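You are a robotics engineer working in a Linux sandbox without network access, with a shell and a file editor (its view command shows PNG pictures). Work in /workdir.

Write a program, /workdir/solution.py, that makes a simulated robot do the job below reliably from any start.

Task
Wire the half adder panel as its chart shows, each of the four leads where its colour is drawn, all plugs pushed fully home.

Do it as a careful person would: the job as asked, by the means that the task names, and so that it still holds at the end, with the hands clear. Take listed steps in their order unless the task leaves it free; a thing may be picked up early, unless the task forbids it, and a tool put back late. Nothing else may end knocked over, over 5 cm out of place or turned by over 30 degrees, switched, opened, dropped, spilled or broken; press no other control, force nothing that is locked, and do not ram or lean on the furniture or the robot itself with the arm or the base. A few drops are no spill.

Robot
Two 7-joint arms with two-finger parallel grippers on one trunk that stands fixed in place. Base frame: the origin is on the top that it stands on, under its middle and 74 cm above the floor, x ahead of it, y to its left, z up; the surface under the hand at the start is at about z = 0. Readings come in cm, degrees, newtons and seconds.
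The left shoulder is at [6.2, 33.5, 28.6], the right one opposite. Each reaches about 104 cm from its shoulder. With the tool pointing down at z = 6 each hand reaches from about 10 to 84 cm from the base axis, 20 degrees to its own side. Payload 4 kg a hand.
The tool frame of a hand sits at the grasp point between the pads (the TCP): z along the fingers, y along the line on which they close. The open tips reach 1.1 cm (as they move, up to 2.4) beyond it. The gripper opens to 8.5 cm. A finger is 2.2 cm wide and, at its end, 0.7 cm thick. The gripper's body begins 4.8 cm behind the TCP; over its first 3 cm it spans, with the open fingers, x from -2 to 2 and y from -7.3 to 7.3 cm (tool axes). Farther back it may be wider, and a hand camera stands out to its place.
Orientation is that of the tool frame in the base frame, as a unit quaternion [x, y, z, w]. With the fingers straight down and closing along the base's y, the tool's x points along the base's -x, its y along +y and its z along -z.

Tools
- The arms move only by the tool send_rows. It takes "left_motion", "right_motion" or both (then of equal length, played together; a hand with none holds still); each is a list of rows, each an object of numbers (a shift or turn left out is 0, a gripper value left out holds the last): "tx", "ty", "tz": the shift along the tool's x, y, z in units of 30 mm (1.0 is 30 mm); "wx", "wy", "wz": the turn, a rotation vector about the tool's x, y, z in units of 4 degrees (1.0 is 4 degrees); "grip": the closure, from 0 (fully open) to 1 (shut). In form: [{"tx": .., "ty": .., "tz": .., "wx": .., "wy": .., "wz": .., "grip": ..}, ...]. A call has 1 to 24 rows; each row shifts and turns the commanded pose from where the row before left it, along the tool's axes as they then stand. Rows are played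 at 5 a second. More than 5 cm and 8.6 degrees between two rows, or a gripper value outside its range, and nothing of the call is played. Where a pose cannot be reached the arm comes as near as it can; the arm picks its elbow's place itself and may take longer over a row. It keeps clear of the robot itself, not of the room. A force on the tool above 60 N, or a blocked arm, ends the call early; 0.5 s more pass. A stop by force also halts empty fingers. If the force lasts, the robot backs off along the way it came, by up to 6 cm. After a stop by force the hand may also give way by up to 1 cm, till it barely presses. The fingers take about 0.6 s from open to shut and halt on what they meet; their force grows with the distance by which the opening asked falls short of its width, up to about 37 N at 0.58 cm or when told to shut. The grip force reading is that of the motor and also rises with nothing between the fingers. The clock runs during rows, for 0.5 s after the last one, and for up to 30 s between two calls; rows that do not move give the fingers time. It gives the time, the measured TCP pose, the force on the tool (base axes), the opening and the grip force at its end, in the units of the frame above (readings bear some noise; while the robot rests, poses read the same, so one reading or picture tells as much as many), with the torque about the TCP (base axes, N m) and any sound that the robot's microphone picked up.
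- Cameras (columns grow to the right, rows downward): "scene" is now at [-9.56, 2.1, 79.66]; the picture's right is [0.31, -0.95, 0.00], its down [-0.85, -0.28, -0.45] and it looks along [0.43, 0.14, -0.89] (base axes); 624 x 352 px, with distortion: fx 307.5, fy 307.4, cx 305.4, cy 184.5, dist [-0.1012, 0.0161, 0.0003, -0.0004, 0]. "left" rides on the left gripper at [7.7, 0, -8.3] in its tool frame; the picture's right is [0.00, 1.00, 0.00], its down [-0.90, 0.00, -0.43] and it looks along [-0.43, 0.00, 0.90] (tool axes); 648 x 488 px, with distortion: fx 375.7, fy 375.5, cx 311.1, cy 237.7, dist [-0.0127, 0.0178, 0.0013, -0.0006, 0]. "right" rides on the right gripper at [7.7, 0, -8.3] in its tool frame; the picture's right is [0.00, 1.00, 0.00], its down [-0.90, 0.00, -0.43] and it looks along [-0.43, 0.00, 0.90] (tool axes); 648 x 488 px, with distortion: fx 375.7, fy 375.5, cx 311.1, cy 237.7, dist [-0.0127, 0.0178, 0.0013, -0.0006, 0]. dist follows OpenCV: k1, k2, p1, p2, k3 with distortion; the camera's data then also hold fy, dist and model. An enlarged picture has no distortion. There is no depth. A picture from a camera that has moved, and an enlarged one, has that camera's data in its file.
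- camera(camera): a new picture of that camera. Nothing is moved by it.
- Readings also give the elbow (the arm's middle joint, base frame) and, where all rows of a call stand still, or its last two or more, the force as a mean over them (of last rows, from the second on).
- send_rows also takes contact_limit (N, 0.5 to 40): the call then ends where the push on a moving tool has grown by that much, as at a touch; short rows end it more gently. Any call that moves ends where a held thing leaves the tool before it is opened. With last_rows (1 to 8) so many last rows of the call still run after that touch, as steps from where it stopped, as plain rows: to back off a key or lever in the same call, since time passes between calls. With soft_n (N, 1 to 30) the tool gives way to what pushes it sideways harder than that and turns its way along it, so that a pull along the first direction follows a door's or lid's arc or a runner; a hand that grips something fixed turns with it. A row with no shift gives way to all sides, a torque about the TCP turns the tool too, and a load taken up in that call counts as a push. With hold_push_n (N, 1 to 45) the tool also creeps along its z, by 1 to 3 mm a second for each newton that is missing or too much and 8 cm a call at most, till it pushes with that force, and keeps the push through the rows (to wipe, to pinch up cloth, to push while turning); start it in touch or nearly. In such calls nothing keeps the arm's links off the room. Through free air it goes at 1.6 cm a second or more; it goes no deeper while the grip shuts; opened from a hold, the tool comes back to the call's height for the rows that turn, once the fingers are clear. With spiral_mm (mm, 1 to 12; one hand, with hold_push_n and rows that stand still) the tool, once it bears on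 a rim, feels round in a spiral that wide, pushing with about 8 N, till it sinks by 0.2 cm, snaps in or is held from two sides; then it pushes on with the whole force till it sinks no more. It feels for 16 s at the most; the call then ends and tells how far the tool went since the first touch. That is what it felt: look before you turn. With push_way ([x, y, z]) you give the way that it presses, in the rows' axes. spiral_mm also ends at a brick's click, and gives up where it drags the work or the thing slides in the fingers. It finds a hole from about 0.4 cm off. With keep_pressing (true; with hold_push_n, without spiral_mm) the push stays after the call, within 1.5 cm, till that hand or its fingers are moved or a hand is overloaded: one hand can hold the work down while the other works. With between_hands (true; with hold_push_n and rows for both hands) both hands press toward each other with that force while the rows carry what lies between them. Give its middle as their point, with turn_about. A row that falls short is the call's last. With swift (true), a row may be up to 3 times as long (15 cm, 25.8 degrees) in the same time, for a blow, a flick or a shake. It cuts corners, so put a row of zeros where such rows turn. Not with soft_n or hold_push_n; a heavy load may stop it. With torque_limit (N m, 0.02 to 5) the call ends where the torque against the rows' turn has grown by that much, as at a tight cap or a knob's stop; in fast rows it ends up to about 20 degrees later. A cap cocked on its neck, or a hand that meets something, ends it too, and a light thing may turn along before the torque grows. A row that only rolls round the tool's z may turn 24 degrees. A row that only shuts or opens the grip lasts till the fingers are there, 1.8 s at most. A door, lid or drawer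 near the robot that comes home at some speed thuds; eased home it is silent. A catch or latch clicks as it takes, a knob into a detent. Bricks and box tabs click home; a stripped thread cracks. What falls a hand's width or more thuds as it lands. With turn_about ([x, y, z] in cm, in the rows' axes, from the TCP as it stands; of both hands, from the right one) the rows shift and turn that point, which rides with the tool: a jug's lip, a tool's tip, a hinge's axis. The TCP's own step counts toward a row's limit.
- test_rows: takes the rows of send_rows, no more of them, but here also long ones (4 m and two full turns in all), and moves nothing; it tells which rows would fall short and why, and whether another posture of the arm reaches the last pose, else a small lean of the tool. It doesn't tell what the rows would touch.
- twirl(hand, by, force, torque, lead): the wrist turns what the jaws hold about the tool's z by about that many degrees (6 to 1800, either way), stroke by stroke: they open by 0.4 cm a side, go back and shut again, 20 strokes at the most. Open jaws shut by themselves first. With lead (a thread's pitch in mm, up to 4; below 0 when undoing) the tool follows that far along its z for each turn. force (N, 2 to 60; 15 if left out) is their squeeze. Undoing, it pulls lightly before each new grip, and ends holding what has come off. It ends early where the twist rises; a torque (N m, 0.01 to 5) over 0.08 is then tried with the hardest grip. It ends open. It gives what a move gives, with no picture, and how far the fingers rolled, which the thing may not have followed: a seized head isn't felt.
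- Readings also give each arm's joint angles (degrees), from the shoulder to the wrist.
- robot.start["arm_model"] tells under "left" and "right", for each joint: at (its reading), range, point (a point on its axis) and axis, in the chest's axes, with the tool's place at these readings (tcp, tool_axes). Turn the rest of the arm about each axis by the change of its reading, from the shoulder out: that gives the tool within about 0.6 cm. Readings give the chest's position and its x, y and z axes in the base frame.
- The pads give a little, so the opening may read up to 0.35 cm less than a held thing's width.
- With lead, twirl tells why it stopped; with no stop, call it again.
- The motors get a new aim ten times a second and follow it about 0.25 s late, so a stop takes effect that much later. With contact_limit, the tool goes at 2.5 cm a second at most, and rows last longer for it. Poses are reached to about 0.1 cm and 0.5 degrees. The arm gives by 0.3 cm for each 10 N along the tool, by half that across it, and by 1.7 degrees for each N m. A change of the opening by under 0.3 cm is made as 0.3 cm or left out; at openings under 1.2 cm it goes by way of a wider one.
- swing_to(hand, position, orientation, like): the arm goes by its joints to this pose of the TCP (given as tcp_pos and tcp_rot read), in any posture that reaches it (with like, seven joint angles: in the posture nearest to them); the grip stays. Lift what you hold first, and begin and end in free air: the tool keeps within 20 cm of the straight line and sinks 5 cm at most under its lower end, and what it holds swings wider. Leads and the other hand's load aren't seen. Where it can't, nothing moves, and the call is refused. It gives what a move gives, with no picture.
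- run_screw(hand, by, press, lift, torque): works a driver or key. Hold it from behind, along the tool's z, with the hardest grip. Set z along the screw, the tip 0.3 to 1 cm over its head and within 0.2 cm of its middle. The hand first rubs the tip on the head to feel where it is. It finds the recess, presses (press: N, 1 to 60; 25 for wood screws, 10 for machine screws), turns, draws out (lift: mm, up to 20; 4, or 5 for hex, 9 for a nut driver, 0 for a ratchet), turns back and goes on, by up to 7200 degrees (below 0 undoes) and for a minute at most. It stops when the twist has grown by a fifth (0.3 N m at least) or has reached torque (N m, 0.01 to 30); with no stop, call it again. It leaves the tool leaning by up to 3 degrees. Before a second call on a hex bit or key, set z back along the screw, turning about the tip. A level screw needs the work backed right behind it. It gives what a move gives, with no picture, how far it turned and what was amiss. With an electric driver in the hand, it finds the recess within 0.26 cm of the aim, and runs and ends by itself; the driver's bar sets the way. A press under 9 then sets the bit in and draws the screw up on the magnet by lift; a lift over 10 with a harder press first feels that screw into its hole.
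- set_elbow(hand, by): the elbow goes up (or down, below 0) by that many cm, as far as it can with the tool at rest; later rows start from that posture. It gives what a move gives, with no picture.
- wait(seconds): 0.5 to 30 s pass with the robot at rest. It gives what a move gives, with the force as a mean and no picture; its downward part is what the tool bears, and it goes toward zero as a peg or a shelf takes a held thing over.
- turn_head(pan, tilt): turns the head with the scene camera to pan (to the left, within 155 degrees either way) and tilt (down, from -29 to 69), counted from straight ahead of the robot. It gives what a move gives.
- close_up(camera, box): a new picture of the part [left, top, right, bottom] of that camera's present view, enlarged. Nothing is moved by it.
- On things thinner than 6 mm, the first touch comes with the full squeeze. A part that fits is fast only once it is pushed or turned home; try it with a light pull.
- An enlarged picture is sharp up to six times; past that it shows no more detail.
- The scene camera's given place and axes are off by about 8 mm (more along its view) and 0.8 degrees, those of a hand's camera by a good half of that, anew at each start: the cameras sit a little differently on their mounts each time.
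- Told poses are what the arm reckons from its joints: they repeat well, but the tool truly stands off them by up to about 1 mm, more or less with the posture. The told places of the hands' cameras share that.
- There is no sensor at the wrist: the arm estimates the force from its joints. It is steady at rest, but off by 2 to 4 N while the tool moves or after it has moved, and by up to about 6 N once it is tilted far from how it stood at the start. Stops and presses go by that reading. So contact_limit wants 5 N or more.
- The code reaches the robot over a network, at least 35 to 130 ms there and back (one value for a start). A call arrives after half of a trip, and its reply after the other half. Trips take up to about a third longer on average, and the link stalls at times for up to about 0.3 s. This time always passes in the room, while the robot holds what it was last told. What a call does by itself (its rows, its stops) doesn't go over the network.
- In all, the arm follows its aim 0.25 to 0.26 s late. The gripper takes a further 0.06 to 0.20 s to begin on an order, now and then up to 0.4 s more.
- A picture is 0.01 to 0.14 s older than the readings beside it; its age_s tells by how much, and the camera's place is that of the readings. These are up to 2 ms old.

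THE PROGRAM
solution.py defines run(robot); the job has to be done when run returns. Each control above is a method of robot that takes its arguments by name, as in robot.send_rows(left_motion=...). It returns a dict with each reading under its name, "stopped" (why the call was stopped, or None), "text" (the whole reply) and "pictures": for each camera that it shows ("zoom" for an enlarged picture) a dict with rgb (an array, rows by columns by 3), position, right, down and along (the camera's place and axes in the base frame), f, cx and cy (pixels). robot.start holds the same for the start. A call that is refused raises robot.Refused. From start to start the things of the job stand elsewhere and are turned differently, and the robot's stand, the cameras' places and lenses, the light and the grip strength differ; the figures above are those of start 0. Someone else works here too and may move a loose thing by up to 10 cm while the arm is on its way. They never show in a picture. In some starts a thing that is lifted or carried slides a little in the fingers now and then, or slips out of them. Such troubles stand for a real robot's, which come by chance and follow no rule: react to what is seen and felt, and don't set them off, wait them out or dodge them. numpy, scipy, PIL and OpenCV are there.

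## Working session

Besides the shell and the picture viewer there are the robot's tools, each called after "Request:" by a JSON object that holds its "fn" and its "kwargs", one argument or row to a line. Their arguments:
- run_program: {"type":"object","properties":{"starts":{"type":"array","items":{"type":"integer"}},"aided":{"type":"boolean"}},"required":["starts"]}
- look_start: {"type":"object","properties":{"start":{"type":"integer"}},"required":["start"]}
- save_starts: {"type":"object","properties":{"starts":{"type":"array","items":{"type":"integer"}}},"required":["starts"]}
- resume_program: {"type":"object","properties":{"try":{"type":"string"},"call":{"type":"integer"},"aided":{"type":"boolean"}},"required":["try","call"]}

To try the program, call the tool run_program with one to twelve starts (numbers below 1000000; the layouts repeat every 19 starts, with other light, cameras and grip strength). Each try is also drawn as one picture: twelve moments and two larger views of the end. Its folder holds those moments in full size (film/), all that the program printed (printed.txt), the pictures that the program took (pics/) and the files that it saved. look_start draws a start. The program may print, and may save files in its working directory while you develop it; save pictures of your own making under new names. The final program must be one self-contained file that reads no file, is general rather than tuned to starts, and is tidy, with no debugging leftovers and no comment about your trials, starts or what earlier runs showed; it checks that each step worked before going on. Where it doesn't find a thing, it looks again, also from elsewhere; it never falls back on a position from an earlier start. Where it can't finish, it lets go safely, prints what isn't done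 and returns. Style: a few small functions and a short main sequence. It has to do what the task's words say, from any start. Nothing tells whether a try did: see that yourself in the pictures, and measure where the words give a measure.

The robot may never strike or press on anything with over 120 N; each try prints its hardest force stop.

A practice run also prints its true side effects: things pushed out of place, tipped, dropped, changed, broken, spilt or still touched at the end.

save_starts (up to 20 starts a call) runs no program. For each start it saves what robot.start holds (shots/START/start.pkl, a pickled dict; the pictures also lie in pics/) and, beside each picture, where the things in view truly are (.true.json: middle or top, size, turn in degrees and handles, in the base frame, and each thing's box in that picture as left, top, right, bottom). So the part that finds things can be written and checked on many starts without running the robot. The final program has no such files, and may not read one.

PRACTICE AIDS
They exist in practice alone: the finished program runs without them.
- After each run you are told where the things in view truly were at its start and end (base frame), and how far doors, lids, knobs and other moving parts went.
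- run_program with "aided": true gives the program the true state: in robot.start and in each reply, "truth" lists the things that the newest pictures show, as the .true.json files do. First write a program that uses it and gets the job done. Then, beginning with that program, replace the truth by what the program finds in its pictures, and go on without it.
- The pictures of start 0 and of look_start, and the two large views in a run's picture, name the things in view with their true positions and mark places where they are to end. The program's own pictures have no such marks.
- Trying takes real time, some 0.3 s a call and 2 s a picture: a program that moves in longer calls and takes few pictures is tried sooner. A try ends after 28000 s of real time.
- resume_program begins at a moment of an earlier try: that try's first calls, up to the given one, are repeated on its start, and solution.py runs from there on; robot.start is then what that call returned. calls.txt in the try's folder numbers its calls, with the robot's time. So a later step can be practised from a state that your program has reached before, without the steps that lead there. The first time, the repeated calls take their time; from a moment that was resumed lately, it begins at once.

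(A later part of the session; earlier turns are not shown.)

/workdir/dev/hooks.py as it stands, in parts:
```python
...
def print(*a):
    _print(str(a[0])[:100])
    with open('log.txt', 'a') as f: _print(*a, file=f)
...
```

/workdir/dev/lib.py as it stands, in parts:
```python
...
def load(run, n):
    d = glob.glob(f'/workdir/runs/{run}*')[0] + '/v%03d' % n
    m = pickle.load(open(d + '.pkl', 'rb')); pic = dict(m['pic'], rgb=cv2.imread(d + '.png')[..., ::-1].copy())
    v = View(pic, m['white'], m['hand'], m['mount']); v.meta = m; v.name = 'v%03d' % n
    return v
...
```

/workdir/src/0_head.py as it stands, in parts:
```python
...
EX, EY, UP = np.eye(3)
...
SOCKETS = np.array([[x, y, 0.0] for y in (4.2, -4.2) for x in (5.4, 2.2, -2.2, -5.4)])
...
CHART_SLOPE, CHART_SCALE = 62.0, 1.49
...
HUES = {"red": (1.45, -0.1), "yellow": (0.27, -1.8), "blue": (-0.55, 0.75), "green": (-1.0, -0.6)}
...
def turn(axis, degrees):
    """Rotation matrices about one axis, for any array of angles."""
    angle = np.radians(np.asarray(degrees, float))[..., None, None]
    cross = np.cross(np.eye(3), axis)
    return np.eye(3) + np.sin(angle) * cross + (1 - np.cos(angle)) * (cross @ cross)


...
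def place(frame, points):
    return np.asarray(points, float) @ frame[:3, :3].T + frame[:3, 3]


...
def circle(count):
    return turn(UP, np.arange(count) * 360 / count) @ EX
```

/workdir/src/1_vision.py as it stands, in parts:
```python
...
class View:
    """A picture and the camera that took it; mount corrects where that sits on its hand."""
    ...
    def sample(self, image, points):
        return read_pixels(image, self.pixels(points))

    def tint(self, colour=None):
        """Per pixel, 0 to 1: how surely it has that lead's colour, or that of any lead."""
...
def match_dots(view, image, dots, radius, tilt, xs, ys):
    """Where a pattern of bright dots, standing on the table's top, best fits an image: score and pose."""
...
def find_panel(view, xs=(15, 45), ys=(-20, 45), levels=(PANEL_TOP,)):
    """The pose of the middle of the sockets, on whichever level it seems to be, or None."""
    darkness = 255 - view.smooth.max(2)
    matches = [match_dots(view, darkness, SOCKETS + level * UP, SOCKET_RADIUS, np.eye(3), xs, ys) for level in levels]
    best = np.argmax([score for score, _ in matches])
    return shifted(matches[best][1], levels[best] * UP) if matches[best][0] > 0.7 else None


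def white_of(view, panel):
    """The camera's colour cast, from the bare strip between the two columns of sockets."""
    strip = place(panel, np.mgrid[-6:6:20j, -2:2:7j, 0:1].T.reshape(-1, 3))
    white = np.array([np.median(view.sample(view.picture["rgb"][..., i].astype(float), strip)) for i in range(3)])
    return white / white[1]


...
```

View /workdir/pics/m.png

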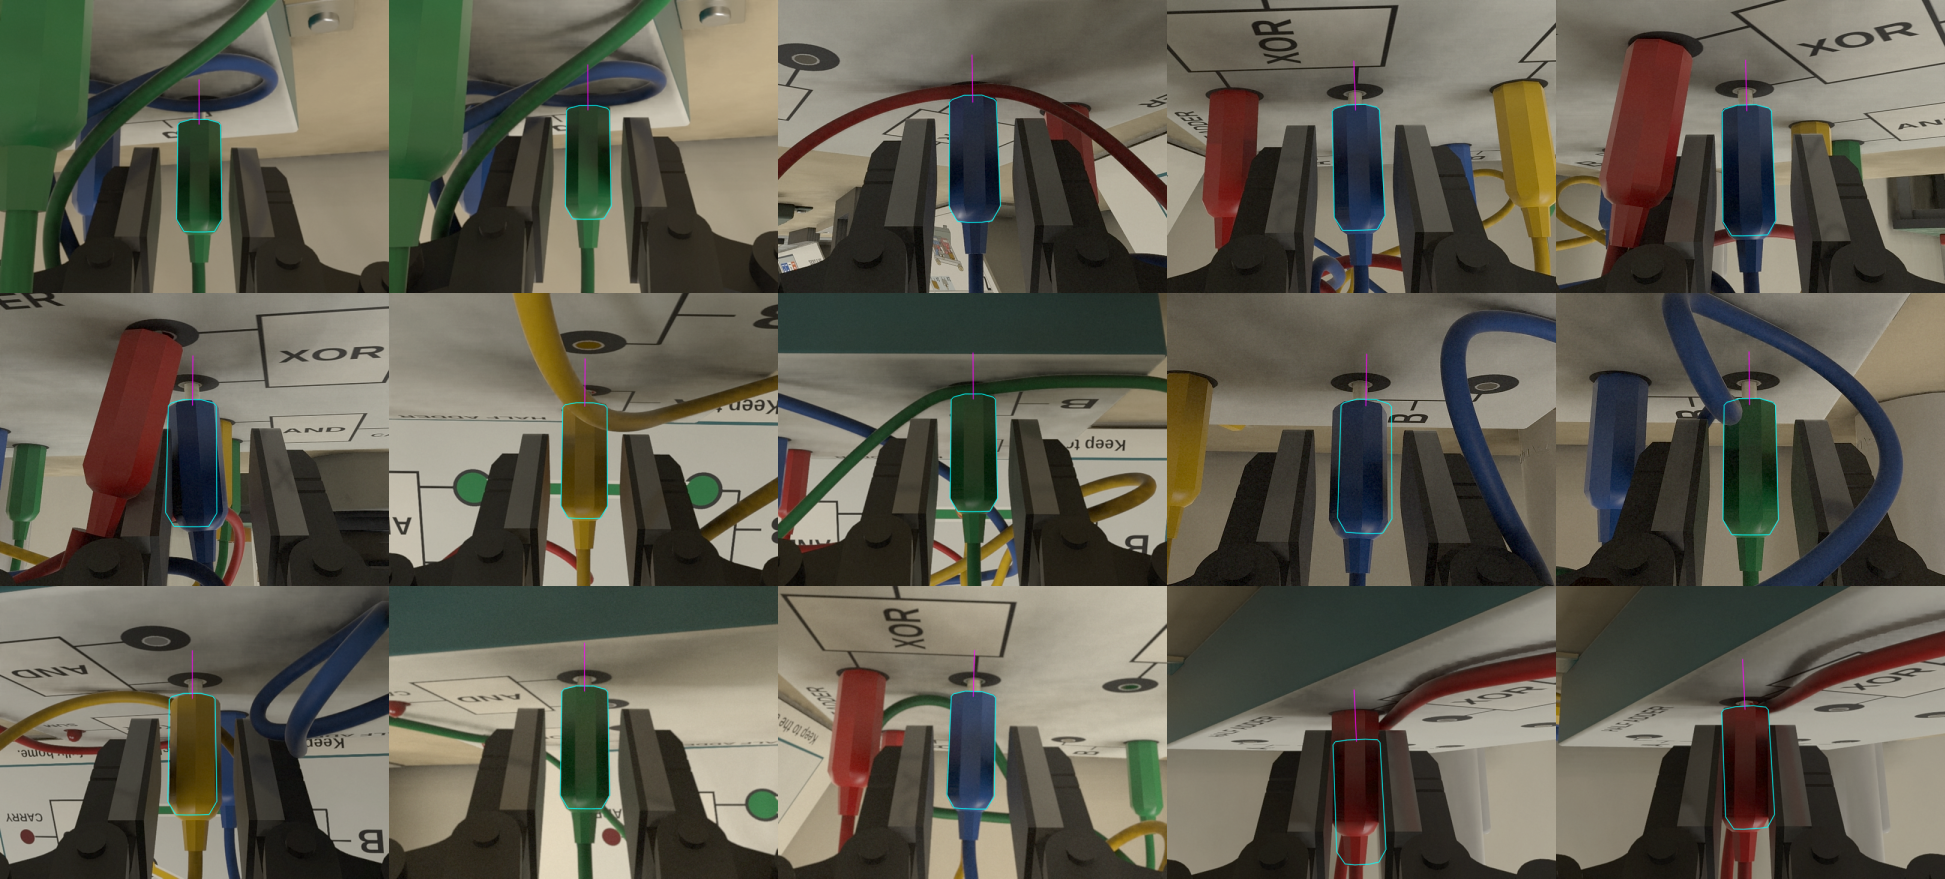

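```bash
cd /workdir; cat > dev/h7.py <<'EOF'
import sys; sys.path.insert(0,'dev')
from lib import *
def pic(f):
    j=json.load(open(f[:-4]+'.json')); j={k:(np.array(v) if isinstance(v,list) else v) for k,v in j.items()}; j['rgb']=cv2.imread(f)[...,::-1].copy(); return j
if __name__=='__main__':
  for f in sorted(glob.glob('runs/012_start18/pics/01*_scene.png')):
    p=pic(f); panel=find_panel(View(p)); view=View(p,white_of(View(p),panel))
    tilt = turn(EY, -CHART_SLOPE); dots = (CHART_SCALE * SOCKETS + [14.6, 3.3, 0]) @ tilt.T
    x, y = panel[:2, 3]
    score, foot = match_dots(view, view.tint(), dots, 1.0, tilt, (x + 8, x + 36), (y - 25, y + 25))
    spots = place(foot, dots[:, None] + 0.5 * circle(8) @ tilt.T)
    shares = np.array([view.sample(view.tint(colour), spots).mean(1) for colour in HUES])
    print(f,score,foot[:3,3],panel[:3,3]); print(shares)
EOF
python dev/h7.py
```

```text
runs/012_start18/pics/010_scene.png 0.8473632121061317 [43.23 36.54  0.  ] [26.83 34.09  3.4 ]
[[0.97 0.   0.   0.   0.94 0.   0.   0.  ]
 [0.   0.78 0.   0.03 0.   0.   0.81 0.  ]
 [0.   0.   0.9  0.   0.   0.94 0.   0.  ]
 [0.   0.   0.   0.   0.   0.   0.   0.84]]
runs/012_start18/pics/012_scene.png 0.8438222137926945 [43.49 36.65  0.  ] [26.94 34.2   3.4 ]
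[[0.89 0.   0.   0.   0.92 0.   0.   0.  ]
 [0.   0.84 0.   0.08 0.   0.   0.83 0.  ]
 [0.   0.   0.92 0.   0.   0.95 0.   0.  ]
 [0.   0.   0.   0.   0.   0.   0.   0.79]]
runs/012_start18/pics/014_scene.png 0.844223421079587 [43.23 36.54  0.  ] [26.83 34.09  3.4 ]
[[0.97 0.   0.   0.   0.97 0.   0.   0.  ]
 [0.   0.81 0.   0.02 0.   0.   0.78 0.  ]
 [0.   0.   0.87 0.   0.   0.97 0.   0.  ]
 [0.   0.   0.   0.   0.   0.   0.   0.84]]
runs/012_start18/pics/016_scene.png 0.8589172909782236 [43.85 36.91  0.  ] [27.15 34.31  3.4 ]
[[0.99 0.   0.   0.   0.92 0.   0.   0.  ]
 [0.   0.91 0.   0.07 0.   0.   0.85 0.  ]
 [0.   0.   0.9  0.   0.   1.   0.   0.  ]
 [0.   0.   0.   0.01 0.   0.   0.   0.88]]
runs/012_start18/pics/018_scene.png 0.8504481290644995 [43.23 36.47  0.  ] [26.83 33.87  3.4 ]
[[0.91 0.   0.   0.   0.87 0.   0.   0.  ]
 [0.   0.77 0.   0.06 0.   0.   0.73 0.  ]
 [0.   0.   0.88 0.   0.   0.89 0.   0.  ]
 [0.   0.   0.   0.   0.   0.   0.   0.88]]
```

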